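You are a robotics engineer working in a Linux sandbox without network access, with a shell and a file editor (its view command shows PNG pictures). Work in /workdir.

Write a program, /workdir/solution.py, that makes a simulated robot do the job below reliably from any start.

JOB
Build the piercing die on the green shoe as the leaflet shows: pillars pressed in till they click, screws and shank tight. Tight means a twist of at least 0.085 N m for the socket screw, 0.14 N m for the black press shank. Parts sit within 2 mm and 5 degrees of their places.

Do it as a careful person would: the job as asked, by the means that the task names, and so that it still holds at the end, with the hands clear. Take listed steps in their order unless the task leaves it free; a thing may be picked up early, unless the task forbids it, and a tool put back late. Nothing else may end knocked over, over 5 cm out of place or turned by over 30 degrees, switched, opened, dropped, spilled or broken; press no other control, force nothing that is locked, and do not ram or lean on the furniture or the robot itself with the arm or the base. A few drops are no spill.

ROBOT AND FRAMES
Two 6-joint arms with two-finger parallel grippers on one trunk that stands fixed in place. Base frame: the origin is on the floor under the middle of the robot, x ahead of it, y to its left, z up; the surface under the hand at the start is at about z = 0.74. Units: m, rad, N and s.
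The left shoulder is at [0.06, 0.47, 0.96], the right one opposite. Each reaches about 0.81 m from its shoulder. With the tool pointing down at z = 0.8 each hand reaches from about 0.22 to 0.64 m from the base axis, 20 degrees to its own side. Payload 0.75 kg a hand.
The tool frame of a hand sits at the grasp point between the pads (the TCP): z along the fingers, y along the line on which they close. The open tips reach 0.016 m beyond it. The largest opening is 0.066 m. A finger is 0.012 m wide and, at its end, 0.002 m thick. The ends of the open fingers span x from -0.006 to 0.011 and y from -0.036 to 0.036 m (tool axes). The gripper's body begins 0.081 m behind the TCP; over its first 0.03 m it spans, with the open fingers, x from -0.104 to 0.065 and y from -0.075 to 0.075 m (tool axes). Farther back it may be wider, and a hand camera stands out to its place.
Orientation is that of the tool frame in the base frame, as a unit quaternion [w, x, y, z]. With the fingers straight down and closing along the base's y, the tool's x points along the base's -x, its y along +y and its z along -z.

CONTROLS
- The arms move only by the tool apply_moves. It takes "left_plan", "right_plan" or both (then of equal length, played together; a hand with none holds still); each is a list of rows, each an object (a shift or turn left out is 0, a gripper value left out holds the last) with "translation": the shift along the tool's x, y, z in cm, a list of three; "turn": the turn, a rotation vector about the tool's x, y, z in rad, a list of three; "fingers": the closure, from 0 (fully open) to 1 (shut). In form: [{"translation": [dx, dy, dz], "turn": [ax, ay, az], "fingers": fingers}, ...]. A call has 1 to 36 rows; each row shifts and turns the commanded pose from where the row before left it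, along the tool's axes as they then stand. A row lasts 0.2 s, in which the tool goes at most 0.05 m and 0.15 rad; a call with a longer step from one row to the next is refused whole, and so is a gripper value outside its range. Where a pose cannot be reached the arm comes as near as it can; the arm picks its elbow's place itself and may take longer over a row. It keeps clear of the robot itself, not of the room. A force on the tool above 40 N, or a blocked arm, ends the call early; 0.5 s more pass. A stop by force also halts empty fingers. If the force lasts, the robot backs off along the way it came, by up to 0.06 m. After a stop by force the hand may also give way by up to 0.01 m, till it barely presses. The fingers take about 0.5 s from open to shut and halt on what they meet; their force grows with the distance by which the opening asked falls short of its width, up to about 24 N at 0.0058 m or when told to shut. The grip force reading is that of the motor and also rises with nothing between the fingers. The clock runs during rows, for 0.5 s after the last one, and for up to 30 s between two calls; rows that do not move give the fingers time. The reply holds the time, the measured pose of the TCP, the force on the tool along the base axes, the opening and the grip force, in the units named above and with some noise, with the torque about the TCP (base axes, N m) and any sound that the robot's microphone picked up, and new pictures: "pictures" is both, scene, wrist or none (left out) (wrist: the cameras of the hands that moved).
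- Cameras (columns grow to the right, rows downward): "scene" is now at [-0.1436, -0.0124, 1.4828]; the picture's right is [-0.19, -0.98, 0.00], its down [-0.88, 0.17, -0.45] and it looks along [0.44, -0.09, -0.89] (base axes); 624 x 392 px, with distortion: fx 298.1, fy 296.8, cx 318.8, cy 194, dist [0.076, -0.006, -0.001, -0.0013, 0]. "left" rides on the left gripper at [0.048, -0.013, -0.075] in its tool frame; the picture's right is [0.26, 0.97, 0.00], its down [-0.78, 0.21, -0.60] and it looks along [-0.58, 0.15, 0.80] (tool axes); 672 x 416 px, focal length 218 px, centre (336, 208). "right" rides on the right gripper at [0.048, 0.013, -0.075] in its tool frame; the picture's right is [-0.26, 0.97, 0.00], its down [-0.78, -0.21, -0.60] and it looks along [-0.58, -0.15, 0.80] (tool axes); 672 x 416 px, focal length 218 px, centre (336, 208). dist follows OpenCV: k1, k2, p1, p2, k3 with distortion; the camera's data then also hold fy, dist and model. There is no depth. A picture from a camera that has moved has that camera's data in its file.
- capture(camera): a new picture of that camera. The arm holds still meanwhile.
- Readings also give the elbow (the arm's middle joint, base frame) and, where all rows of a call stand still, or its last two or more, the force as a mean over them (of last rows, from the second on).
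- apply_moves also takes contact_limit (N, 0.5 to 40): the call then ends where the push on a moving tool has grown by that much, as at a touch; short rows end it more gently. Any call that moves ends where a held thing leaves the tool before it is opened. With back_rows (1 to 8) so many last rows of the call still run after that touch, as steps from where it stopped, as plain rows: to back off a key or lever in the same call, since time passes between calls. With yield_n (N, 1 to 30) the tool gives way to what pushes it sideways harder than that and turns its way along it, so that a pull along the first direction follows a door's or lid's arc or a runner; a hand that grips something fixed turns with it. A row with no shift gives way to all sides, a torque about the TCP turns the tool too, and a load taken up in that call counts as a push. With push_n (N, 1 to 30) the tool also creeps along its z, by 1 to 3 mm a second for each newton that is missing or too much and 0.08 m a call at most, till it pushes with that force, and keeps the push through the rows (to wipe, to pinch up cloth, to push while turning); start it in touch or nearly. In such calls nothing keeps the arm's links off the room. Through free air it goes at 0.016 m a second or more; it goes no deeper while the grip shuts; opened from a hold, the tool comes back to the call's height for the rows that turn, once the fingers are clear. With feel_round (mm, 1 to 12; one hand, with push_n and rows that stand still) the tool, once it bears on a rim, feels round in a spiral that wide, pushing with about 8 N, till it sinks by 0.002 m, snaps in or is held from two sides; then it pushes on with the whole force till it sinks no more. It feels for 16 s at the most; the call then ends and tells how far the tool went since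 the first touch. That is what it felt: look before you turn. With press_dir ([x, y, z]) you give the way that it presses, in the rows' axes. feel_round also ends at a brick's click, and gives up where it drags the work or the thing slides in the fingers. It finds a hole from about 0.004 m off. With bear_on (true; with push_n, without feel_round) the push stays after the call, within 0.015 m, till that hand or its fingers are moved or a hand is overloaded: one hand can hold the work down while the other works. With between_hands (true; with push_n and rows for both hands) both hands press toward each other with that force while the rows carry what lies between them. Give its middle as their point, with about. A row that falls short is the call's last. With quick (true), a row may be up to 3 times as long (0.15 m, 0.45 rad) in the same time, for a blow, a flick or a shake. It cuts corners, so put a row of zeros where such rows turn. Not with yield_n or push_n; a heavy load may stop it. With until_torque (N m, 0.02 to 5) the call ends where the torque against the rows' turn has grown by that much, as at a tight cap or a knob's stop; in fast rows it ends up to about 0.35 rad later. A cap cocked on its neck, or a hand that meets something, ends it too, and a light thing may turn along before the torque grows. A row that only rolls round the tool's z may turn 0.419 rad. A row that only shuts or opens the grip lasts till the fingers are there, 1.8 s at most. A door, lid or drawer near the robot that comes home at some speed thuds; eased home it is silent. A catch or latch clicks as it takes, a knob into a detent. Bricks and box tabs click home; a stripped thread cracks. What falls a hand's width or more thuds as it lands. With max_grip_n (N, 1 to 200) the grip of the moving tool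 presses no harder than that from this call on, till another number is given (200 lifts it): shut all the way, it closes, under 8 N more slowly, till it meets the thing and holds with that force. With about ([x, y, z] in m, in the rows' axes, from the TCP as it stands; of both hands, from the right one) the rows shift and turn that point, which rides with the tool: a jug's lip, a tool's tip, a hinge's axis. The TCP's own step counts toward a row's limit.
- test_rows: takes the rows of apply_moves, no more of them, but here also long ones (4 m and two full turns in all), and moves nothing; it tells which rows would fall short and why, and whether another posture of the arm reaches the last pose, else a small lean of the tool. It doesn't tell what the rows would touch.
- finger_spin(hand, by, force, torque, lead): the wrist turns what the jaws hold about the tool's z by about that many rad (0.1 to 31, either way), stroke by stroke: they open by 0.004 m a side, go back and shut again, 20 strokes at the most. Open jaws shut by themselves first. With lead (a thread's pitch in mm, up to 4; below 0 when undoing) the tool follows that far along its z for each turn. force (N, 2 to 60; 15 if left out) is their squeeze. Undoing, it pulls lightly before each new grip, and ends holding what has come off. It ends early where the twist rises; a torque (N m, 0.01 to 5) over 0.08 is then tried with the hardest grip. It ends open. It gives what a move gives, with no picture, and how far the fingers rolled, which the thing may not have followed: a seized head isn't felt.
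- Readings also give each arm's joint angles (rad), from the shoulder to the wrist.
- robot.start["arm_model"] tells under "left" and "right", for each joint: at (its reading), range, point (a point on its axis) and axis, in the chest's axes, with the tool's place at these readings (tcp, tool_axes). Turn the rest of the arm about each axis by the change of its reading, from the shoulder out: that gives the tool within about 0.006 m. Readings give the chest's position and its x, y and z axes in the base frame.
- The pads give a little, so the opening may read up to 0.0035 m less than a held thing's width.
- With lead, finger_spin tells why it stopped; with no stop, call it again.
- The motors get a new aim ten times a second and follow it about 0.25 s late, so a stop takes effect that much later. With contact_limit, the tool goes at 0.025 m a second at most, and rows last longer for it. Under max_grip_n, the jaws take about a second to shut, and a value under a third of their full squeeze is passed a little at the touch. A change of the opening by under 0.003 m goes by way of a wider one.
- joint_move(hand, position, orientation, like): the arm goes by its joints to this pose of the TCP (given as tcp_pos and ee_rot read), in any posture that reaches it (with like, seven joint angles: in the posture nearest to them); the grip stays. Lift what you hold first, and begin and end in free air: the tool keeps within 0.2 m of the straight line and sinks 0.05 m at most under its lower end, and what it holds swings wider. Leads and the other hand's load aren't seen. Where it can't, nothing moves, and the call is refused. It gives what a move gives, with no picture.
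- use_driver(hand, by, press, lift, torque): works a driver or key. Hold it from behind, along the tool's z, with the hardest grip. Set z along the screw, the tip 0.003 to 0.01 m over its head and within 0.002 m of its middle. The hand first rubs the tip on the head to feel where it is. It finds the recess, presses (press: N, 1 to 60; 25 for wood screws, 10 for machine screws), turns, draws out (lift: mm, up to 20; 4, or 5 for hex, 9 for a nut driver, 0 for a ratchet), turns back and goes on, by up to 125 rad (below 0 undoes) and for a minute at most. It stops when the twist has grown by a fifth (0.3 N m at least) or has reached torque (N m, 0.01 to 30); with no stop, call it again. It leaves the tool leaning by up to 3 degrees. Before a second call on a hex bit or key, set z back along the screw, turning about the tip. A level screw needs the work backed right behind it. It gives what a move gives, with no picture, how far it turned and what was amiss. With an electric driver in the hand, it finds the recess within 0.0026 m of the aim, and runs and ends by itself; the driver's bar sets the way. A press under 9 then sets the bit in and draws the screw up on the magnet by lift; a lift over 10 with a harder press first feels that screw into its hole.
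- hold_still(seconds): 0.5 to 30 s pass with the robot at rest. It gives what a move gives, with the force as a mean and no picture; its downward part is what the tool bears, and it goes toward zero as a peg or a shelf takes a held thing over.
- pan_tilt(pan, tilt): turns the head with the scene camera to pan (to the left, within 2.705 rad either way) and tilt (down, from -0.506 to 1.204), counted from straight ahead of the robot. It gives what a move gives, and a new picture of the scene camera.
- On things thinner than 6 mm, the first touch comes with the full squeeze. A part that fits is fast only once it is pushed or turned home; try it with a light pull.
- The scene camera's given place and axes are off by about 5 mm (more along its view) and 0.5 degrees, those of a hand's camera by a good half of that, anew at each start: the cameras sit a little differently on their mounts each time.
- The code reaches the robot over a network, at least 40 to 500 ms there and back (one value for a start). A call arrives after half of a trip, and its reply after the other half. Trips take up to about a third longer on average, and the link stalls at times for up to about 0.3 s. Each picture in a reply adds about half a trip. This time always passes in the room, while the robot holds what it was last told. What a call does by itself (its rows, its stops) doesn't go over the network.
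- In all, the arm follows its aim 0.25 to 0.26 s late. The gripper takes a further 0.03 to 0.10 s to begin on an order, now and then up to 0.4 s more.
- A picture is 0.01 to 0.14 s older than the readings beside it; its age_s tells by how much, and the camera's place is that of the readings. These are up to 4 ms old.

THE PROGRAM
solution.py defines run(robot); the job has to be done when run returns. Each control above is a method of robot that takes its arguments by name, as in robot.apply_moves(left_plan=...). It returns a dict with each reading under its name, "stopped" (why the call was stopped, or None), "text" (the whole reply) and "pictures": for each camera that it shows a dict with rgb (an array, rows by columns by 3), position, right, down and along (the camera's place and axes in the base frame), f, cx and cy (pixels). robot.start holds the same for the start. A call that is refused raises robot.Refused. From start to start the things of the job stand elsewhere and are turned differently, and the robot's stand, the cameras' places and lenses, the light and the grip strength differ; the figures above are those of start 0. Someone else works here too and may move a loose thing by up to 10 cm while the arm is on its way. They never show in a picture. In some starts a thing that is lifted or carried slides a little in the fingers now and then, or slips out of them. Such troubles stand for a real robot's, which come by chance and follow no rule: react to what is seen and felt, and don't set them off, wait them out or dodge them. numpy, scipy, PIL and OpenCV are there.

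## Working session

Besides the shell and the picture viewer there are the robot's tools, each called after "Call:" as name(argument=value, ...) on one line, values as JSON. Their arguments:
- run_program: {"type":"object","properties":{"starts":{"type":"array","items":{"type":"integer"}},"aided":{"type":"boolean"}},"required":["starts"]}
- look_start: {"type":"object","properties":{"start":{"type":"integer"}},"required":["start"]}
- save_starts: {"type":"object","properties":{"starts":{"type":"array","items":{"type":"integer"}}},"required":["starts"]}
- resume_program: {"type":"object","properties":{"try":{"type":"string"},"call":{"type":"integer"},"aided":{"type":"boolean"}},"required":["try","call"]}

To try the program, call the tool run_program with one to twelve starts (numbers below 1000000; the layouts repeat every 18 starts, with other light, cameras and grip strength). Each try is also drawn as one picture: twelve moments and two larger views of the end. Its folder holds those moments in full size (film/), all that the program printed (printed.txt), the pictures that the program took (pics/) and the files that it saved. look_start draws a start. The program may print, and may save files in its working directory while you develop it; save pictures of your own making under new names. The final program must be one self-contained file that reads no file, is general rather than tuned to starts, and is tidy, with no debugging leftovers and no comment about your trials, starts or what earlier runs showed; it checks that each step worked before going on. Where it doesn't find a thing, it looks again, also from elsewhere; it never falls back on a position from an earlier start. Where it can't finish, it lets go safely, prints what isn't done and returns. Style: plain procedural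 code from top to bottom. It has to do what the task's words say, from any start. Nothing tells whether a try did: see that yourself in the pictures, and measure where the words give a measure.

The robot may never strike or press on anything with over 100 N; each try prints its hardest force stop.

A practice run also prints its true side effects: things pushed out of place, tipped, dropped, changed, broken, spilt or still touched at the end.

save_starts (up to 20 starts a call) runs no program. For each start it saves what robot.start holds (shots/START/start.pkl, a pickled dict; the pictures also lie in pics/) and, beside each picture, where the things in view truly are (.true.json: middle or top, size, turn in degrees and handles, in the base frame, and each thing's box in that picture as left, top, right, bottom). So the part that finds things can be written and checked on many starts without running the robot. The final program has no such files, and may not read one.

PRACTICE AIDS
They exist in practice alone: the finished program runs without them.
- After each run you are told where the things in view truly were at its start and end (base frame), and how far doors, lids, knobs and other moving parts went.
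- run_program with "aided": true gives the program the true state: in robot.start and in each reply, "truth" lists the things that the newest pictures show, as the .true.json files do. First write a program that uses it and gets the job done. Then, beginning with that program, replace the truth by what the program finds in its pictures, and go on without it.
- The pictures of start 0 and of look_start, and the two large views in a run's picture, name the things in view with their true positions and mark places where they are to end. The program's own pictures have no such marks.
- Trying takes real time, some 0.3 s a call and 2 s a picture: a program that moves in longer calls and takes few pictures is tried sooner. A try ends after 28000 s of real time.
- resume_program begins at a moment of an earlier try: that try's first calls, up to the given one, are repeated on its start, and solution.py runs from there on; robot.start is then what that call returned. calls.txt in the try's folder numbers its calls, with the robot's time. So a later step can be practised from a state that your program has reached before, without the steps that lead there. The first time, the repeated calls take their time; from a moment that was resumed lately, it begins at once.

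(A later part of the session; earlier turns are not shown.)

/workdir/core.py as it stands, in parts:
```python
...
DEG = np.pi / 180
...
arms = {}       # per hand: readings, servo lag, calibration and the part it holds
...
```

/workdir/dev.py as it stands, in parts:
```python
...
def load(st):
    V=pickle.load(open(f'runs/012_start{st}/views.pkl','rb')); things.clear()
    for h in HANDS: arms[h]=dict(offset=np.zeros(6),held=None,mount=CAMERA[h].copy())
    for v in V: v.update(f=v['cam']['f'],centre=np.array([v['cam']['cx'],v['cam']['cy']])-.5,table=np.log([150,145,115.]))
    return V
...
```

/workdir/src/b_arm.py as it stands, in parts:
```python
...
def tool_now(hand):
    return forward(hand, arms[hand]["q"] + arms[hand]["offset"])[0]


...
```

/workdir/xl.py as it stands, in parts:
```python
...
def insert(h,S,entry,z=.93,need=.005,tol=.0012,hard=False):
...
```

```bash
cd /workdir; cat src/e_map.py src/f_hands.py; cat xl.py; cat solution.py
```

```text
# ---------------------------------------------------------------- calibration and the map of the table

def calibrate(sightings):
    """Find the joints' offsets, the cameras' seats and the slabs' places that best explain the sightings."""
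    names = sorted({name for _, name, _, _ in sightings})
    prior = np.array([1.0, 0.5, 0.5, 2.5, 2.5, 3.0] * np.array(DEG)).tolist() + [3 * MM] * 3 + [0.3 * DEG] * 3
    for round_ in range(8):
        H = np.diag(np.r_[np.tile(prior, 2) ** -2.0, np.ones(3 * len(names))])
        state = [np.r_[arms[hand]["offset"], twist(inv(CAMERA[hand]) @ arms[hand]["mount"])] for hand in HANDS]
        g = -H @ np.r_[np.concatenate(state), np.zeros(3 * len(names))]
        for view, name, seen, information in sightings:
            hand, T = view["hand"], things[name]["T"]
            tool, J = forward(hand, view["q"] + arms[hand]["offset"])
            camera = tool @ arms[hand]["mount"]
            A = np.zeros((6, len(g)))
            first = 12 * HANDS.index(hand)
            for column, origin, motion in ((first, tool, J), (first + 6, camera, np.kron(np.eye(2), camera[:3, :3]))):
                slide = motion[:3] + np.cross(motion[3:].T, T[:3, 3] - origin[:3, 3]).T
                A[:, column:column + 6] = -np.vstack([T[:3, :3].T @ slide, T[:3, :3].T @ motion[3:]])
            A[[0, 1, 5], 24 + 3 * names.index(name) + np.arange(3)] = 1
            error = twist(inv(T) @ camera @ seen)
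            W = np.linalg.inv(np.linalg.inv(information + np.eye(6)) + spread_of(0.25, 0.25, 0.08, 0.08))
            if round_ > 2:
                W /= 1 + error @ W @ error / 12
            H += A.T @ W @ A
            g += A.T @ W @ error
        step = np.linalg.solve(H, g)
        for hand, d in zip(HANDS, step[:24].reshape(2, 12)):
            arms[hand]["offset"] = arms[hand]["offset"] + d[:6]
            arms[hand]["mount"] = arms[hand]["mount"] @ nudge(d[6:])
        for name, (x, y, yaw) in zip(names, step[24:].reshape(-1, 3)):
            things[name]["T"] = things[name]["T"] @ about_z(yaw, (x, y, 0))
    return np.linalg.inv(H)


def sighting(view, name, spread, guess=None):
    result = fit(view, things[name], spread, guess)
    if result["score"] > 0.55 and result["count"] > 40:
        return [(view, name, inv(camera_of(view)) @ result["T"], result["information"])]
    return []


def shoe_guess(view):
    """The shoe's pose from its green patch, where a picture shows the whole of it."""
    green = (colour_map(view, "green") > 0.5).astype(np.uint8) * free_pixels(view, 12)
    contours = cv2.findContours(green, cv2.RETR_EXTERNAL, cv2.CHAIN_APPROX_NONE)[0]
    for contour in sorted(contours, key=cv2.contourArea, reverse=True)[:2]:
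        rim = ground_points(view, contour[:, 0].astype(float), TABLE + 0.016)
        middle, (length, width), angle = cv2.minAreaRect(rim.astype(np.float32))
        if width > length:
            length, width, angle = width, length, angle + 90
        if 0.19 < length < 0.25 and 0.085 < width < 0.13:
            return about_z((angle % 180 - 180) * DEG, (*middle, TABLE))
    return None




# ---------------------------------------------------------------- fine moves and looks

def view_in(reply, hand):
    picture = reply["pictures"][hand]
    return dict(hand=hand, q=arms[hand]["q"].copy(), opening=arms[hand]["opening"], rgb=picture["rgb"], f=picture["f"],
                centre=np.array([picture["cx"], picture["cy"]]) - 0.5, table=np.log([150, 145, 115.0]))


def stay(hand, rows=1, **options):
    return follow({hand: [arms[hand]["q"]] * rows}, touching=True, **options)


def look(hand):
    return view_in(stay(hand, pictures="wrist"), hand)


def settle(hand, T, tolerance=1.2 * MM, tries=3):
    """Take out what the joints' friction has left of the way to T."""
    for _ in range(tries):
        error = twist(inv(tool_now(hand)) @ T)
        if np.linalg.norm(error[:3]) < tolerance and np.linalg.norm(error[3:]) < 0.012:
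            break
        follow({hand: [inverse(hand, T)]}, relax=True)


def wrist_step(hand, point, shift, yaw=0.0):
    """Joint readings that shift a point of the tool sideways and turn it about the vertical, by the wrist alone."""
    T, J = forward(hand, arms[hand]["q"] + arms[hand]["offset"])
    slide = J[:3, 3:] + np.cross(J[3:, 3:].T, point - T[:3, 3]).T
    A = np.vstack([slide[:2], 0.06 * J[5, 3:]])
    step = np.linalg.solve(A.T @ A + 0.008 ** 2 * np.eye(3), A.T @ np.r_[shift[:2], 0.06 * yaw])
    return arms[hand]["q"] + np.r_[0, 0, 0, step]


def bearing(hand, point):
    return np.arctan2(point[1] - SHOULDER[hand][1], point[0] - SHOULDER[hand][0])


def wrapped(angle):
    return (angle + np.pi) % (2 * np.pi) - np.pi


def sunk(hand, q, depth):
    """Joint readings lower by depth through the shoulder alone, which presses without twisting the hand."""
    return q + [0, depth / np.hypot(*(tool_now(hand)[:2, 3] - SHOULDER[hand][:2])), 0, 0, 0, 0]


def off_aim(hand, aim):
    """Where the foot of the held part is, and the shift and turn that it lacks to its aim."""
    thing = things[arms[hand]["held"]]
    yaw = 0.0 if "sections" in thing else wrapped(heading(aim) - heading(thing["T"]))
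    return thing["T"][:3, 3], aim[:2, 3] - thing["T"][:2, 3], yaw


def trim(hand, aim, tries=2):
    for _ in range(tries):
        foot, shift, yaw = off_aim(hand, aim)
        if np.hypot(*shift) + 0.06 * abs(yaw) < 0.7 * MM:
            break
        follow({hand: [wrist_step(hand, foot, shift, yaw)]}, touching=True)


def stir(hand, aim, reach, press, turns=3):
    """Rub the held part round its aim in a growing spiral while bearing on it lightly."""
    foot, shift, yaw = off_aim(hand, aim)
    sway = 0.0 if "sections" in things[arms[hand]["held"]] else min(reach / 0.2, 0.7 * DEG)
    start, path = random.uniform(0, 2 * np.pi), []
    for k in range(1, 6 * turns + 1):
        share, angle = k / (6 * turns), start + k * np.pi / 3
        circle = reach * share * np.array([np.cos(angle), np.sin(angle)])
        path.append(sunk(hand, wrist_step(hand, foot, shift + circle, yaw + sway * np.sqrt(share) * np.sin(1.4 * k)), press))
    path += [sunk(hand, wrist_step(hand, foot, shift, yaw), press)] * 2
    return follow({hand: path}, touching=True, rub=1.0)


def dip(hand, depth, **options):
    return follow({hand: [sunk(hand, arms[hand]["q"], depth * share) for share in (0.3, 0.65, 1)]}, touching=True, **options)
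"""experiment helpers"""
import sys,pickle,time,os; sys.path.insert(0,'/workdir')
import core as C
from core import *
from scipy.spatial.transform import Rotation as Rot
from plan18 import LAY
np.set_printoptions(precision=2,suppress=True,linewidth=200)
class Wrap:
    def __init__(s,r,n=0): s.r=r; s.n=n; s.start=r.start; s.Refused=r.Refused; s.cmd={}; s.log=open('cmd.pkl','wb')
    def __getattr__(s,k):
        f=getattr(s.r,k)
        def g(**kw):
            r=f(**kw); s.n+=1; s.last=r
            for h in HANDS:
                if k=='joint_move' and kw['hand']==h:
                    w,x,y,z=kw['orientation']; T=np.eye(4); T[:3,:3]=Rot.from_quat([x,y,z,w]).as_matrix(); T[:3,3]=kw['position']; s.cmd[h]=T
                elif h+'_plan' in kw and h in s.cmd:
                    if r['stopped'] or 'out of reach' in r['text'] or 'push_n' in kw: del s.cmd[h]; continue
                    for row in kw[h+'_plan']: s.cmd[h]=s.cmd[h]@pose(np.array(row.get('translation',[0,0,0]))/100,row.get('turn',[0,0,0]))
                elif kw.get('hand')==h: s.cmd.pop(h,0); continue
                else: continue
                pickle.dump(dict(n=s.n,hand=h,t=r['time_s'],cmd=inverse(h,s.cmd[h])+arms[h]['offset'],q=np.delete(r[h+'_joint angles'],2),pos=r[h+'_tcp_pos'],held=arms[h]['held'],lag=arms[h].get('lag'),ft=r[h+'_ft_force'],rows=len(kw.get(h+'_plan',[]))),s.log); s.log.flush()
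            extra=[l for l in r['text'].split('\n') if not l.startswith(('left','right','time_s','chest','head pan','stops so far','stopped in')) and l.strip() and 'picture' not in l[:12]]
            if extra or r.get('stopped'): print('   #',s.n,k,r.get('stopped'),extra)
            return r
        return g
def begin(robot,st):
    C.robot=Wrap(robot); sys.stdout=open('out.txt','w',buffering=1)
    a,t=pickle.load(open(f'/workdir/v/calb{st}.pkl','rb')); arms.update(a)
    for n in t: add_thing(n,n,t[n]['T'])
    park={h:tool_pose((.25,.48*SIDE[h],1.03),0,0) for h in HANDS}
    for h in sorted(HANDS,key=lambda h:-SIDE[h]*robot.start[h+'_tcp_pos'][1]):
        r=C.robot.joint_move(hand=h,position=park[h][:3,3].tolist(),orientation=[0,0,1,0],like=np.insert(inverse(h,park[h])+arms[h]['offset'],2,0).tolist())
    take_readings(r)
    for h in HANDS: arms[h]['lag']=inverse(h,park[h])+arms[h]['offset']-arms[h]['q']
def save(tag):
    pickle.dump((arms,things,C.robot.n),open(f'state_{tag}.pkl','wb')); print('== state',tag,'call',C.robot.n)
def resume(robot,tr,tag):
    sys.stdout=open('out.txt','w',buffering=1)
    a,t,n=pickle.load(open(f'/workdir/runs/{tr}/state_{tag}.pkl','rb')); arms.update(a); things.update(t); C.robot=Wrap(robot,n)
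def six(d): return np.r_[d[:3]*1e3,d[3:]/DEG]
def snap(hand):
    v=look(hand); pickle.dump((v,arms,things),open(f'view_{C.robot.n}.pkl','wb')); v['n']=C.robot.n; return v
def refit(v,name,sp):
    r=fit(v,things[name],sp); print('   fit',v['n'],name,'%.2f'%r['score'],r['count'],six(twist(inv(things[name]['T'])@r['T'])))
    if r['score']>.4:
        things[name]['T']=r['T']; a=arms[v['hand']]
        if a['held']==name: a['grip']=inv(tool_now(v['hand']))@r['T']
    return r
def goto(hand,T,z=.95):
    A=tool_now(hand); A2=raised(A,max(0,z-A[2,3])); T2=raised(T,max(0,z-T[2,3]))
    p=straight(hand,A,A2); p+=paced([p[-1],inverse(hand,T2)])+straight(hand,T2,T)
    follow({hand:p},relax=True); settle(hand,T)
def park(hand): goto(hand,tool_pose((.25,.48*SIDE[hand],1.03),0,0))
def grip(hand,name,**kw):
    r=stay(hand,1,fingers=0,**kw); arms[hand]['held']=name; arms[hand]['grip']=inv(tool_now(hand))@things[name]['T']
    print('   grip',name,r[hand+'_opening'],r[hand+'_gripper_force'])
def release(hand,w):
    arms[hand]['held']=None; stay(hand,1,fingers=w)
def ft(hand): return np.array(C.robot.last[hand+'_ft_force'])
def seed(st):
    d=things['shoe']['T'][:2,3]-[t for t in LAY[st] if 'shoe' in t['name']][0]['centre'][:2] if any('shoe' in t['name'] for t in LAY[st]) else np.zeros(2)
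    for k in ('screw','pillar','spring','punch','shank'):
        for i,t in enumerate([t for t in LAY[st] if t['name'].endswith(k)]): add_thing(f'{k} {i}',k,pose((*(t['centre'][:2]+d),t['foot_top_z'][0])))
def sync(h):
    q=arms[h]['q']+friction_band(h,arms[h]['q'])[0]; T=forward(h,q)[0]; x,y,z,w=Rot.from_matrix(T[:3,:3]).as_quat()
    take_readings(C.robot.joint_move(hand=h,position=T[:3,3].tolist(),orientation=[w,x,y,z],like=np.insert(q,2,0).tolist())); arms[h]['lag']=q-arms[h]['q']
def gpose(p,yaw,lean,d=.005): return tool_pose(p,yaw,lean)@pose((-.0015,0,-.016+d))
def pick(h,n,height,lean,d=.005,w=.066,yaw=None,lift=.06,dofit=True,**kw):
    t=things[n]
    def G():
        p=carry(t['T'],(0,0,height)); y=yaw if yaw is not None else bearing(h,p) if 'sections' in t else heading(t['T'])+(np.pi if h=='right' else 0)
        return gpose(p,y,lean*DEG,d)
    goto(h,G()@pose((0,0,-.04))); stay(h,1,fingers=w); v=snap(h)
    if dofit: refit(v,n,spread_of(3,.5,.2,1 if 'sections' not in t else .01))
    move(h,G(),.4,relax=True); settle(h,G(),1*MM); print('   at grasp',six(twist(inv(G())@tool_now(h)))); v=snap(h)
    grip(h,n,**kw); v=snap(h)
    T=raised(tool_now(h),lift); move(h,T,.4); print('   lift',(tool_now(h)-T)[:3,3]*1e3,ft(h)); v=snap(h)
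    if dofit: refit(v,n,spread_of(1.5,1.5,2,1 if 'sections' not in t else .01))
def aim(h,S):
    """tool pose that puts the held part at S (round parts: turned to suit the arm)"""
    t=things[arms[h]['held']]; T=S@inv(arms[h]['grip'])
    if 'sections' in t:
        a=bearing(h,S[:3,3])-np.arctan2(T[1,1],T[0,1])+np.pi/2; T=S@about_z(a)@inv(arms[h]['grip'])
    return T
def leave(h,w,S=None,back=.05):
    n=arms[h]['held']; release(h,w)
    if S is not None: things[n]['T']=S
    move(h,tool_now(h)@pose((0,0,-back)),.4,touching=True); sync(h); snap(h)
def on_shoe(x,y,z): return things['shoe']['T']@pose(np.array([x,y,z])*MM)

def insert(h,S,entry,z=.93,need=.005,tol=.0012,hard=False):
    n=arms[h]['held']; t=things[n]; rnd='sections' in t
    rel=lambda: six(twist(inv(aim(h,S)@arms[h]['grip'])@t['T']))[[0,1,2,3,4,5]]; height=lambda: t['T'][2,3]-S[2,3]
    need=min(need,entry-tol)
    for attempt in range(4):
        H=aim(h,raised(S,entry+.003))
        if not attempt: goto(h,raised(H,.02),z)
        else:
            for k in range(5):
                if height()>entry+.002: break
                stir(h,t['T'].copy(),.001,-.005,1); print('   lift',rel(),ft(h))
            move(h,raised(H,.012),.3,touching=True)
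        move(h,H,.3); print('   hover',rel())
        out=S[:2,3]-SHOULDER[h][:2]; gap=max(0,height()-entry); out*=gap*(SHOULDER[h][2]-t['T'][2,3])/(out@out)
        trim(h,pose((*out,0))@S); print('   trim',rel())
        dip(h,gap+.004); print('   dip',rel(),ft(h))
        stuck=0
        for k in range(30):
            if height()<tol: break
            before=height(); deep=before<entry-need
            if k==0 and before>entry-.002: gain=0
            else:
                step=min(before+.002,.012 if deep else .004)
                if deep: move(h,raised(tool_now(h),-step),.25,touching=True)
                else: dip(h,step)
                gain=(before-height())/min(step,before); print('   low',rel(),ft(h))
            if gain<.4 and height()>tol:
                if hard and deep: break
                stuck+=1
                if stuck>(2 if not deep else 4): break
                stir(h,t['T'].copy() if height()<entry-.0015 else S,.001+.001*stuck,.0025+.0015*stuck*deep,2+stuck); print('   stir',rel(),ft(h))
        if height()<entry-need: break
    else: print('FAILED'); raise Trouble()
    v=snap(h); refit(v,n,spread_of(1.5,1.5,2,1 if not rnd else .01)); print('   seen',rel())
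def roll(h,to,first=None,pace=.4,**kw):
    q=(arms[h]['q'] if first is None else first).copy(); n=int(abs(to-q[5])/pace)+1
    return follow({h:[q]+[np.r_[q[:5],a] for a in np.linspace(q[5],to,n+1)[1:]]},touching=True,**kw)
def spin(h,n,top,lead,torque,w,cycles=12,d=.003,there=False):
    t=things[n]; s=-SIDE[h]; p=carry(t['T'],(0,0,top)); G=lambda: tool_pose(carry(t['T'],(0,0,top)),bearing(h,p),0)@pose((0,0,-.016+d))
    if not there:
        goto(h,raised(G(),.03),.9); stay(h,1,fingers=w); v=snap(h); refit(v,n,spread_of(1.5,1.5,.3,.01))
        move(h,G(),.4); settle(h,G(),.8*MM); print('   at',six(twist(inv(G())@tool_now(h))))
    z0=t['T'][2,3]
    for k in range(cycles):
        q=inverse(h,G()); q[5]=arms[h]['q'][5]; roll(h,-2.6*s,q,fingers=w); e0=(tool_now(h)-G())[:3,3]*1e3
        if k%3==2: v=snap(h); refit(v,n,spread_of(1,1,.3,.01))
        r=roll(h,2.6*s,sunk(h,arms[h]['q'],.002),fingers=0,until_torque=torque)
        turned=s*arms[h]['q'][5]+2.6; t['T']=raised(t['T'],-lead*turned/6.283)
        print('   stroke %.1f s'%r['time_s'],'%.2f'%turned,e0,(tool_now(h)-G())[:3,3]*1e3,'z %.1f'%((t['T'][2,3]-z0)*1e3),r[h+'_opening'],r[h+'_wrist_torque'][2])
    stay(h,1,fingers=w)
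    move(h,raised(tool_now(h),.04),.4,touching=True); sync(h); v=snap(h); refit(v,n,spread_of(1.5,2,.3,.01))
def check(h,names=('shoe',),back=(-.07,0,.11)):
    p=things['shoe']['T'][:3,3]; b=bearing(h,p); goto(h,tool_pose(p+[0,0,.13],b,25*DEG),.9); v=snap(h)
    for n in names: refit(v,n,spread_of(2,.5,.2,.5 if 'sections' not in things[n] else .01))
import sys; sys.path.insert(0,'/workdir')
from xl import *
def run(robot):
    resume(robot,'020_start7','screw0'); h='right'; n='screw 0'
    spin(h,n,.0315,.001,.08,.02,13); park(h); save('spun')
```

```bash
cd /workdir; cat runs/024_start7/out.txt | cut -c1-220; cat show.py; cat dev.py; ls runs/024_start7; cat runs/020_start7/solution.py
```

```text
   fit 107 screw 0 0.79 34 [ 0.79 -0.8  -0.49  0.02  0.02  0.  ]
   at [ 0.27  0.64  0.13 -0.23  0.15 -0.21]
   stroke 206.3 s 5.20 [-0.37 -1.04 -0.05] [ 1.12 -1.16  0.19] z -0.8 0.0087 0.07
   stroke 215.2 s 5.19 [-0.68  0.17 -1.22] [ 0.95 -1.05 -1.28] z -1.7 0.0092 0.07
   fit 115 screw 0 0.83 40 [-0.46  1.23 -0.78 -0.06 -0.03  0.  ]
   stroke 224.6 s 5.19 [-0.46  0.16 -1.77] [ 0.19 -1.43 -0.69] z -3.3 0.0089 0.03
   stroke 235.2 s 5.20 [1.55 3.56 4.53] [5.69 0.46 4.33] z -4.1 0.0 0.03
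   # 120 apply_moves stopped in row 5 (right hand): the torque grew by the amount asked; the commanded pose is now the measured one []
   stroke 241.0 s 0.42 [-3.63  0.11 -1.28] [-0.2  -3.8  -1.09] z -4.2 0.0029 -0.11
   fit 122 screw 0 0.26 40 [ 0.18 -1.07  0.68  0.06  0.01 -0.  ]
   stroke 247.3 s 5.18 [ 0.01  2.27 -0.29] [1.99 5.35 5.51] z -5.0 0.0002 0.02
   stroke 256.0 s 5.18 [ 0.79 -0.12  2.38] [ 1.32 -7.6   2.72] z -5.8 0.0082 0.03
   # 127 apply_moves stopped in row 11 (right hand): the torque grew by the amount asked; the commanded pose is now the measured one []
   stroke 263.5 s 2.98 [0.56 4.46 7.31] [-0.73 -1.22  7.13] z -6.3 0.0076 -0.03
   fit 129 screw 0 0.88 38 [-0.8  -0.08  0.04  0.02 -0.04 -0.  ]
   stroke 273.2 s 5.19 [0.69 0.88 3.01] [ 1.98 -0.05  4.79] z -7.1 0.0087 0.0
   stroke 282.8 s 5.19 [ 1.54  4.82 10.39] [ 2.05  5.62 11.75] z -7.9 0.0 -0.03
   stroke 292.5 s 5.18 [ 1.47 -0.36  7.7 ] [ 1.79 -0.35  7.64] z -8.7 0.0078 0.06
   fit 136 screw 0 0.94 19 [-0.03 -0.33  0.06  0.02 -0.   -0.  ]
   stroke 303.2 s 5.19 [ 1.94  4.42 11.54] [ 2.1   5.28 12.04] z -9.5 0.0 0.0
   stroke 312.4 s 5.19 [1.62 0.62 8.01] [ 2.04 -0.18  8.42] z -10.3 0.0075 0.05
   fit 143 screw 0 0.84 16 [-0.4   1.84 -0.57 -0.04 -0.01  0.  ]
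== state spun call 145
import sys,pickle
from dev import *
# show.py run cols scale crop(x0,y0,x1,y1|-) overlay(0/1) n...
run=sys.argv[1]; cols=int(sys.argv[2]); sc=float(sys.argv[3]); cr=sys.argv[4]; ov=int(sys.argv[5]); ims=[]
for n in sys.argv[6:]:
    v,a,t=pickle.load(open(f'runs/{run}/view_{n}.pkl','rb')); arms.update(a); things.clear(); things.update(t)
    im=overlay(v,None if ov else ['-'],sc)
    if cr!='-':
        x0,y0,x1,y1=[int(int(x)*sc) for x in cr.split(',')]; im=im[y0:y1,x0:x1].copy()
    cv2.putText(im,n,(4,16),0,.6,(0,255,255),2); ims.append(im)
cv2.imwrite('v/a.png',grid(ims,cols))
import pickle,json,time,sys
import core as C
from core import *
np.set_printoptions(precision=2,suppress=True,linewidth=200)
STARTS=[0,1,2,4,5,6,7,8,10,12,13,16]
def load(st):
    V=pickle.load(open(f'runs/012_start{st}/views.pkl','rb')); things.clear()
    for h in HANDS: arms[h]=dict(offset=np.zeros(6),held=None,mount=CAMERA[h].copy())
    for v in V: v.update(f=v['cam']['f'],centre=np.array([v['cam']['cx'],v['cam']['cy']])-.5,table=np.log([150,145,115.]))
    return V
def overlay(v,names=None,scale=1):
    im=cv2.resize(v['rgb'][...,::-1],None,fx=scale,fy=scale,interpolation=cv2.INTER_CUBIC); cam=camera_of(v); fr=free_pixels(v)
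    for n,t in things.items():
        if names and n not in names: continue
        for p in visible_edges(v,t,inv(cam)@t['T'],fr)[0]: cv2.circle(im,tuple((((p+.5)*scale-.5)*8).astype(int)),4*(scale>1),(0,0,255) if t['colour']!='red' else (255,255,0),-1,shift=3)
    return im
def grid(ims,n):
    ims=ims+[ims[0]*0]*(-len(ims)%n); return np.vstack([np.hstack(ims[i:i+n]) for i in range(0,len(ims),n)])
calls.txt
cmd.pkl
film
film.png
out.txt
pics
printed.txt
solution.py
state_spun.pkl
view_107.pkl
view_115.pkl
view_122.pkl
view_129.pkl
view_136.pkl
view_143.pkl
import sys; sys.path.insert(0,'/workdir')
from xl import *
def run(robot):
    resume(robot,'016_start7','b'); h='left'
    for n,t in things.items(): t.update(KINDS[t['kind']])
    S=on_shoe(0,0,20); insert(h,S,.0225,z=.85); leave(h,.066,S); check(h,('shoe','die plate')); save('die')
    pick(h,'stripper',.0075,10); S=on_shoe(0,0,31); insert(h,S,.0115,z=.87); leave(h,.066,S); check(h,('shoe','stripper')); park(h); save('stripper')
    h='right'
    n='screw 0'; pick(h,n,.031,5,w=.026); S=on_shoe(57,-21,20); insert(h,S,.021); leave(h,.02,S); save('screw0')
    spin(h,n,.0325,1.0,.12,.02,d=.003); park(h); save('spun0')
    h='left'
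    n='pillar 1'; pick(h,n,.06,5,d=.012,w=.034,lift=.04); S=on_shoe(-83,0,4); insert(h,S,.016,z=.97,hard=True); save('p')
    for dd in (.008,.012,.016,.02,.025):
        r=dip(h,dd); print(dd,(things[n]['T'][2,3]-S[2,3])*1e3,ft(h))
        if 'click' in r['text']: break
    v=snap(h); refit(v,n,spread_of(1.5,3,2,.01)); leave(h,.034,S,back=.07); check(h,('shoe',n)); save('pillar')
```

```bash
cd /workdir; cat t9.py; cat plan18.py; cat runs/012_start0/solution.py; cat runs/020_start7/out.txt | tail -60 | cut -c1-200
```

```text
from dev import *
from plan18 import LAY
NM={'die plate':'bright die plate','stripper':'black stripper plate','punch plate':'grey punch plate','blue plate':'blue pressure plate'}
ALL={}
for st in STARTS:
    V=load(st); a,t=pickle.load(open(f'v/cal{st}.pkl','rb')); arms.update(a); things.update(t); TT={}
    for k,n in NM.items():
        t=[t for t in LAY[st] if t['name']==n][0]; TT[k]=about_z(t['yaw']*DEG,(*t['centre'][:2],.76)); add_thing(k,k,TT[k].copy())
    S=[s for v in V for n in things for s in sighting(v,n,spread_of(5,2,.7,1))]; calibrate(S)
    S=[s for v in V for n in things for s in sighting(v,n,spread_of(1,1,.4,.4))]; P=calibrate(S)
    E=np.array([twist(inv(things[n]['T'])@camera_of(v)@T) for v,n,T,H in S]); X=[e@np.linalg.inv(np.linalg.inv(H+np.eye(6))+spread_of(.25,.25,.08,.08))@e for e,(v,n,T,H) in zip(E,S)]
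    print(st,len(S),'chi %.1f'%np.median(X),things['shoe']['T'][:2,3]*1e3,'%.2f'%(heading(things['shoe']['T'])/DEG),*[np.round((things[k]['T']-TT[k])[:2,3]*1e3,1) for k in TT],np.median(abs(E),0)*np.r_[[1e3]*3,[57.3]*3])
    pickle.dump((arms,things),open(f'v/calb{st}.pkl','wb')); ALL[st]=(TT,[({k:x for k,x in v.items() if k!='rgb'},n,T,H) for v,n,T,H in S])
pickle.dump(ALL,open('v/sight.pkl','wb'))
print(np.sqrt(np.diag(P))[:12]*np.r_[[57.3]*6,[1e3]*3,[57.3]*3],np.sqrt(np.diag(P))[24:]*1e3)
import json,numpy as np,cv2,pickle
LAY={}
for s in range(18):
    th={}
    for c in ('scene','left','right'):
        for t in json.load(open(f'/workdir/shots/{s}/pics/000_{c}.true.json'))['things']:
            th[(t['name'],tuple(t['centre']))]=t
    LAY[s]=list(th.values())
if __name__=='__main__':
    tiles=[]
    k=330
    def px(p): return (int(200-p[1]*k),int(290-p[0]*k))
    for s in range(18):
        im=np.full((250,400,3),255,np.uint8)
        for sh in (.47,-.47): cv2.circle(im,px((.06,sh)),int(.585*k),(200,200,200),1)
        for t in LAY[s]:
            n=t['name']; col=(0,160,0) if 'shoe' in n else (0,0,255) if 'spring' in n else (255,0,255) if 'screw' in n else (0,0,0) if 'shank' in n else (255,0,0) if 'plate' in n else (0,140,255) if 'key' in n else (130,130,130)
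            a=np.radians(t['yaw']); R=np.array([[np.cos(a),-np.sin(a)],[np.sin(a),np.cos(a)]])
            P=np.array([[-1,-1],[1,-1],[1,1],[-1,1]])*np.array(t['size'][:2])/2@R.T+t['centre'][:2]
            if t['size'][0]<.03: cv2.circle(im,px(t['centre']),max(2,int(t['size'][0]/2*k)),col,-1)
            else: cv2.polylines(im,[np.array([px(p) for p in P])],True,col,1)
        for x in (.2,.3,.4,.5,.6,.7): cv2.putText(im,str(x),(0,px((x,0))[1]+3),0,.3,(0,0,0))
        cv2.putText(im,str(s),(370,20),0,.6,(0,0,0)); cv2.rectangle(im,(0,0),(399,249),(0,0,0))
        tiles.append(im)
    tiles+= [np.full_like(im,255)]*2
    cv2.imwrite('v/plan18.png',np.vstack([np.hstack(tiles[i*4:i*4+4]) for i in range(5)]))
import sys,pickle,time; sys.path.insert(0,'/workdir')
import core as C
from core import *
from scipy.spatial.transform import Rotation as Rot
np.set_printoptions(precision=1,suppress=True,linewidth=200)
V=[(.27,.30,1.0,0,0),(.35,.27,.93,-90,0),(.40,.28,.98,0,5),(.50,.28,.99,0,20),(.48,.10,.98,-10,25),(.45,.10,.93,-70,35),(.38,.02,.93,-90,10),(.38,.08,.97,0,12),(.33,.15,.93,20,30),(.36,.15,.93,80,0),(.29,.06,.97,0,0),(.36,.12,.93,-50,-15)]
def run(robot):
    C.robot=robot; sys.stdout=open('out.txt','w',buffering=1); views=[]
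    for h in HANDS: arms[h]=dict(offset=np.zeros(6),held=None)
    park={h:tool_pose((.25,.48*SIDE[h],1.03),0,0) for h in HANDS}
    for h in sorted(HANDS,key=lambda h:-SIDE[h]*robot.start[h+'_tcp_pos'][1]):
        r=robot.joint_move(hand=h,position=park[h][:3,3].tolist(),orientation=[0,0,1,0],like=np.insert(inverse(h,park[h]),2,0).tolist())
    take_readings(r)
    for h in HANDS: arms[h]['lag']=inverse(h,park[h])-arms[h]['q']
    for h in HANDS:
        s=SIDE[h]
        for i,(x,y,z,a,l) in enumerate(V):
            T=tool_pose((x,y*s,z),a*DEG*s,l*DEG); qd=inverse(h,T)
            r=follow({h:sweep(h,arms[h]['q'],qd)},relax=True,pictures='wrist')
            print(h,r['time_s'],r['cut'],(arms[h]['q']-qd)*1e3,(tool_now(h)-T)[:3,3]*1e3)
            p=r['pictures'][h]; views.append(dict(hand=h,q=arms[h]['q'].copy(),opening=arms[h]['opening'],rgb=p['rgb'],cam={k:v for k,v in p.items() if k!='rgb'},r={k:v for k,v in r.items() if k!='pictures'}))
            if i in(2,7,10):
                T=T@pose((.004,-.003,.012)); qd=inverse(h,T)
                for k in range(3):
                    r=follow({h:[qd]},relax=True); print('   fix',(arms[h]['q']-qd)*1e3,(tool_now(h)-T)[:3,3]*1e3)
        follow({h:sweep(h,arms[h]['q'],inverse(h,park[h]))})
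    pickle.dump(views,open('views.pkl','wb'))
== state die call 42
   fit 45 stripper 0.87 262 [-0.21  0.07 -0.78 -0.04  0.07 -0.06]
   at grasp [-0.04  0.47 -0.64 -0.04  0.04 -0.17]
   grip stripper 0.0559 33.3
   lift [1.8  0.4  3.15] [  0.2   2.1 -13.8]
   fit 53 stripper 0.80 301 [ 0.26  0.43 -0.57  0.04 -0.13 -0.13]
   hover [ 0.48 -0.63 13.96 -0.18  0.04 -0.24]
   trim [ 0.78  0.42 13.47 -0.01 -0.13  0.01]
   dip [ 0.01 -0.25  8.48 -0.09  0.01  0.07] [ 1.  -0.4  0.2]
   low [-0.22 -0.47  7.29 -0.14  0.08  0.07] [-6.6  7.6  0.6]
   stir [-0.02  0.11  4.97 -0.14  0.08  0.23] [-4.1  4.1 -1.1]
   low [ 0.22  0.04  0.26 -0.15 -0.11 -0.1 ] [-3.3  3.8  5. ]
   fit 64 stripper 0.81 302 [-0.55 -0.01  0.3  -0.42  0.06 -0.03]
   seen [-0.22  0.13  0.57 -0.56 -0.07 -0.13]
   fit 72 shoe 0.91 183 [ 0.18 -0.02  0.22 -0.02 -0.   -0.06]
   fit 72 stripper 0.81 228 [ 0.56  0.1   0.34  0.05  0.02 -0.1 ]
== state stripper call 76
   fit 80 screw 0 0.92 53 [ 2.85  0.39 -0.01 -0.01  0.   -0.  ]
   at grasp [-0.47  0.51 -0.5  -0.17 -0.05 -0.05]
   grip screw 0 0.0086 32.9
   lift [-0.07  0.87 -1.37] [ 1.   1.4 -7.3]
   fit 88 screw 0 0.83 38 [ 0.84 -0.47  0.08 -0.87  0.29 -0.01]
   hover [-0.68 -0.85 24.21  0.06 -0.21  0.05]
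   trim [ 0.03 -0.49 21.34  0.29 -0.19 -0.05]
   dip [-1.36 -0.71 15.17  0.11  0.42 -0.04] [ -7.2 -11.3   4.2]
   low [-1.58 -1.1   3.85  0.03  0.67 -0.08] [-2.4 -2.4  4.9]
   low [-1.21 -1.07 -1.56  0.03  0.63 -0.09] [3.  3.7 6. ]
   fit 97 screw 0 0.00 0 [0. 0. 0. 0. 0. 0.]
   seen [-1.14 -0.99 -1.56  0.04  0.62 -0.09]
== state screw0 call 101
   fit 105 screw 0 0.66 32 [-0.45 -0.36 -0.21  0.01 -0.01  0.  ]
   at [ 0.01 -0.56  0.42  0.09  0.15 -0.15]
   # 108 finger_spin the arm has no room for the strokes ['fingers rolled: 2.67', 'strokes: 5', 'stopped: the arm has no room for the strokes']
   spin 223.2 [  2.84  -1.32   5.47   0.12   1.18 177.81] 0.0089 [-0.28, 0.12, 0.05]
   # 109 capture None ['taken']
   fit 113 screw 0 0.88 32 [ 0.58  0.57 -0.17 -0.01  0.02  0.  ]
== state spun0 call 116
   fit 120 pillar 1 0.73 177 [-1.27  0.35  0.09 -0.04  0.06 -0.  ]
   at grasp [ 0.68 -0.05  0.12  0.1   0.1  -0.1 ]
   grip pillar 1 0.0152 33.3
   lift [-0.77  0.51 -0.02] [ 0.  -0.1 -9.9]
   fit 128 pillar 1 0.72 150 [-0.29 -0.19  0.27 -0.41 -0.76  0.  ]
   hover [-1.36  0.62 17.9  -0.02 -0.    0.03]
   trim [-0.11  0.8  16.84  0.12 -0.25  0.12]
   dip [-1.51  0.61 11.92  0.15  0.18  0.17] [-4.4  3.3  1.8]
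   low [-2.53  0.79  8.92  0.22  0.45  0.16] [ 1.2 -1.2  2.8]
   low [-1.81  0.64  0.91  0.22  0.38  0.14] [ 1.7 -2.3  7.2]
   # 137 apply_moves None ['heard: snap']
   fit 137 pillar 1 0.74 138 [ 1.13 -0.43  0.13 -0.38 -1.24 -0.  ]
   seen [-0.28 -0.16  0.52 -0.2  -0.96  0.12]
== state p call 137
0.008 0.5211367324899907 [-4.9  5.8 11.3]
0.012 0.43272563454965773 [-0.9  0.6 16.3]
0.016 0.4377451994381776 [-6.8  8.1 17. ]
0.02 0.41116584860378946 [-6.1  4.3 21.1]
0.025 -1.4861443448610512 [ 0.1 -0.3 25.4]
   fit 143 pillar 1 0.73 137 [-0.14  0.14  1.97  0.08 -0.05  0.  ]
   fit 150 shoe 0.93 165 [-0.19 -0.08  0.06 -0.03  0.01  0.02]
   fit 150 pillar 1 0.52 42 [ 0.36 -0.73 -0.06  0.01  0.    0.  ]
== state pillar call 150
```

```bash
cd /workdir; rm -f v/a.png; python show.py 024_start7 3 2.2 220,150,460,380 1 107 115 122 129 136 143; cat runs/024_start7/calls.txt | tail -50; cat runs/024_start7/printed.txt | tail
```

```text
96 179.2 s apply_moves
97 180.0 s apply_moves
98 181.7 s apply_moves
99 183.9 s apply_moves
100 184.8 s joint_move
101 184.8 s apply_moves
102 189.2 s apply_moves
103 190.4 s apply_moves
104 191.6 s apply_moves
105 192.8 s apply_moves
106 193.8 s apply_moves
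107 194.6 s apply_moves
108 196.4 s apply_moves
109 197.6 s apply_moves
110 200.0 s apply_moves
111 206.3 s apply_moves
112 210.6 s apply_moves
113 215.2 s apply_moves
114 219.3 s apply_moves
115 220.1 s apply_moves
116 224.6 s apply_moves
117 228.9 s apply_moves
118 235.2 s apply_moves
119 239.2 s apply_moves
120 241.0 s apply_moves
121 242.4 s apply_moves
122 243.2 s apply_moves
123 247.3 s apply_moves
124 252.0 s apply_moves
125 256.0 s apply_moves
126 259.8 s apply_moves
127 263.5 s apply_moves
128 266.3 s apply_moves
129 267.3 s apply_moves
130 273.2 s apply_moves
131 277.4 s apply_moves
132 282.8 s apply_moves
133 287.1 s apply_moves
134 292.5 s apply_moves
135 296.3 s apply_moves
136 297.1 s apply_moves
137 303.2 s apply_moves
138 307.0 s apply_moves
139 312.4 s apply_moves
140 313.8 s apply_moves
141 315.7 s apply_moves
142 316.5 s joint_move
143 317.3 s apply_moves
144 325.3 s apply_moves
145 327.3 s apply_moves
```

View /workdir/v/a.png

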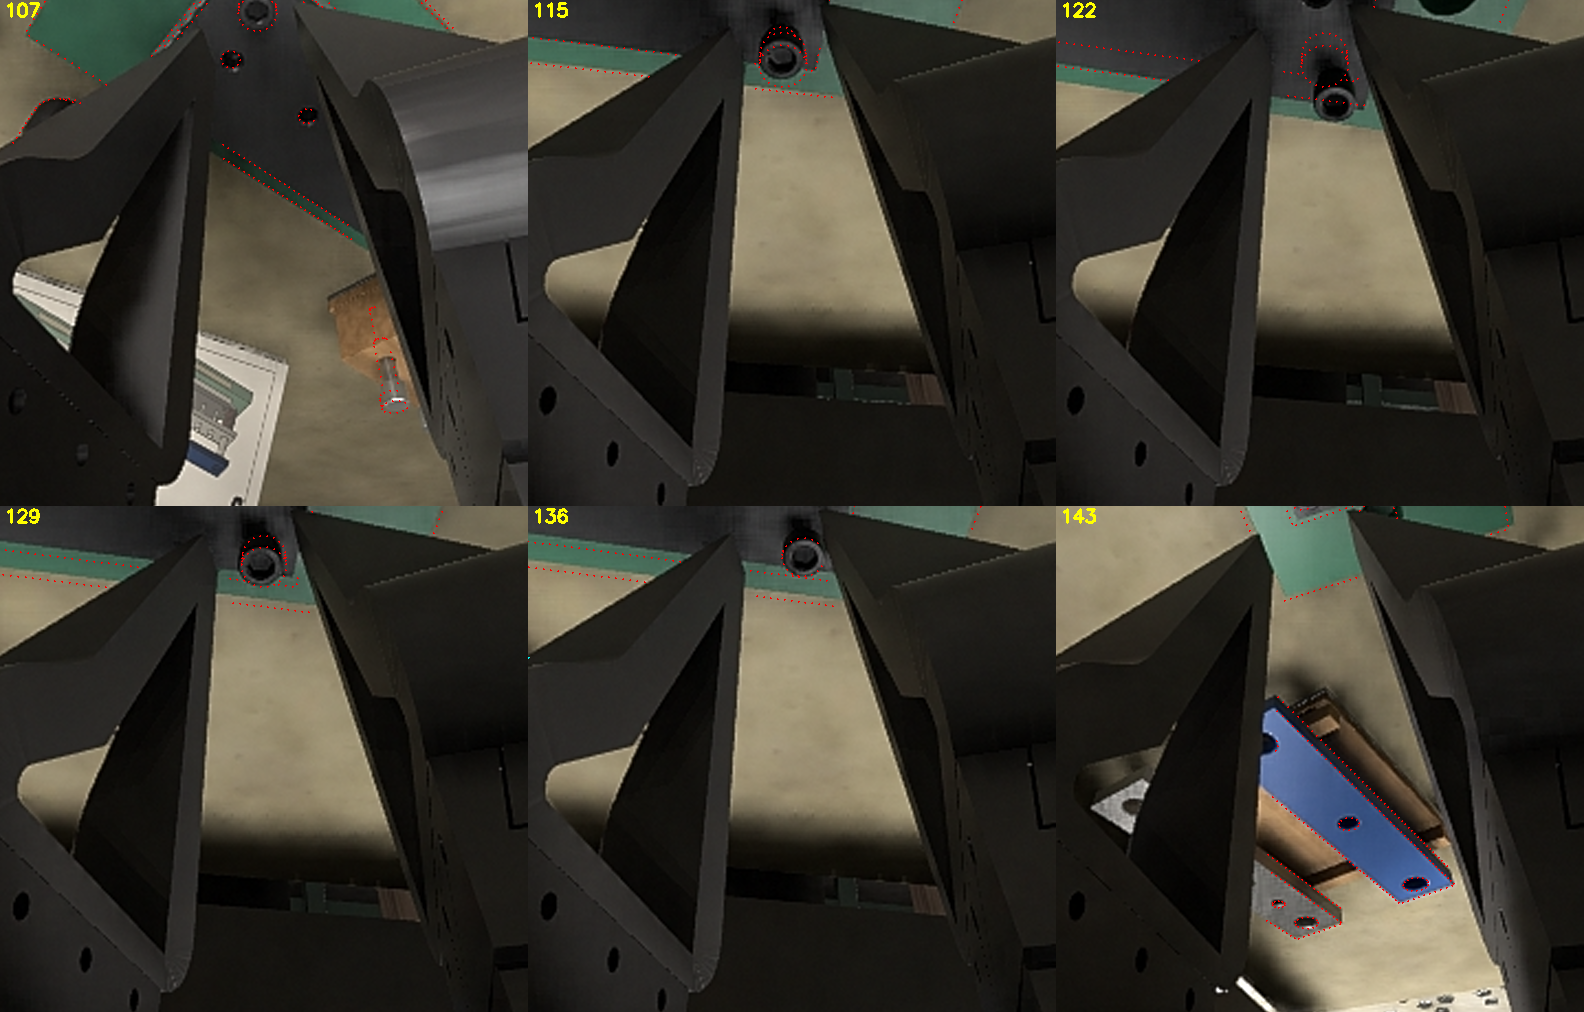

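```bash
cd /workdir; cat > t10.py <<'E'
from dev import *
f=open(sys.argv[1]+'/cmd.pkl','rb')
while 1:
    try: d=pickle.load(f)
    except EOFError: break
    print(d['n'],'%.1f'%d['t'],d['rows'],'q',d['q'],'cmd-q',(d['cmd']-d['q'])*1e3,'pos',np.array(d['pos'])*1e3,d['ft'])
E
python t10.py runs/024_start7; python - <<'E'
import pickle,sys
sys.path.insert(0,'/workdir')
from dev import *
for n in (107,115,122,129,136,143):
    v,a,t=pickle.load(open(f'runs/024_start7/view_{n}.pkl','rb')); arms.update(a)
    print(n,v['q'],a['right']['lag']*1e3,tool_now('right')[:3,3]*1e3,t['screw 0']['T'][:3,3]*1e3, a['right']['offset']/DEG)
E
```

```text
142 316.5 0 q [ 0.96  0.86  0.89 -0.02  1.38  2.59] cmd-q [  1.35 -29.17  -3.94  -2.23   1.51  -0.  ] pos [385.   -8.3 855.6] [9.6, 14.2, 0.8]
143 317.3 1 q [ 0.96  0.86  0.89 -0.02  1.37  2.59] cmd-q [  1.35 -29.17  -5.94  -2.23   2.51  -0.  ] pos [384.9  -8.4 855.4] [9.7, 13.0, 0.2]
144 325.3 36 q [ 0.04 -0.43  2.06 -0.02  1.55  0.15] cmd-q [ -7.25 -27.52   0.93  -1.74  -0.54  -6.7 ] pos [ 282.2 -464.9 1041.3] [9.9, 1.2, 3.6]
145 327.3 7 q [-0.05 -0.56  2.19 -0.02  1.54 -0.08] cmd-q [-1.21 -9.8  -2.15 -0.34  0.23 -5.86] pos [ 245.  -483.7 1027.6] [3.5, 0.1, 2.1]
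107 [ 0.97  0.91  0.89 -0.02  1.38 -0.03] [  0.34 -33.6   -3.16  -0.11  -0.85  -0.28] [381.4   -4.97 833.92] [381.35  -4.68 761.32] [-0.02 -0.09 -0.31  1.22 -1.24  1.91]
115 [ 0.97  0.94  0.93 -0.02  1.3  -2.6 ] [  2.04 -12.19  -7.74   4.16  -1.02  -1.2 ] [380.25  -5.67 802.18] [380.56  -5.47 759.18] [-0.02 -0.09 -0.31  1.22 -1.24  1.91]
122 [ 0.97  0.95  0.92 -0.01  1.29 -2.61] [ 2.53 -9.76 -7.37 -2.89  2.26  7.2 ] [381.9   -2.37 801.19] [381.78  -5.02 756.67] [-0.02 -0.09 -0.31  1.22 -1.24  1.91]
129 [ 0.97  0.94  0.93 -0.03  1.29 -2.6 ] [ 1.37 -8.51  0.8   1.82 -0.63  3.8 ] [383.25  -3.1  803.88] [381.78  -5.02 754.55] [-0.02 -0.09 -0.31  1.22 -1.24  1.91]
136 [ 0.97  0.94  0.91 -0.02  1.29 -2.6 ] [ 0.97 -8.68 -4.43  2.63  2.72  3.8 ] [383.54   0.3  807.95] [381.7   -4.21 752.11] [-0.02 -0.09 -0.31  1.22 -1.24  1.91]
143 [ 0.97  0.86  0.89 -0.02  1.37  2.59] [  0.64 -28.87  -6.05  -2.48   2.25   0.  ] [384.97  -1.34 857.96] [381.37  -4.18 750.53] [-0.02 -0.09 -0.31  1.22 -1.24  1.91]
```

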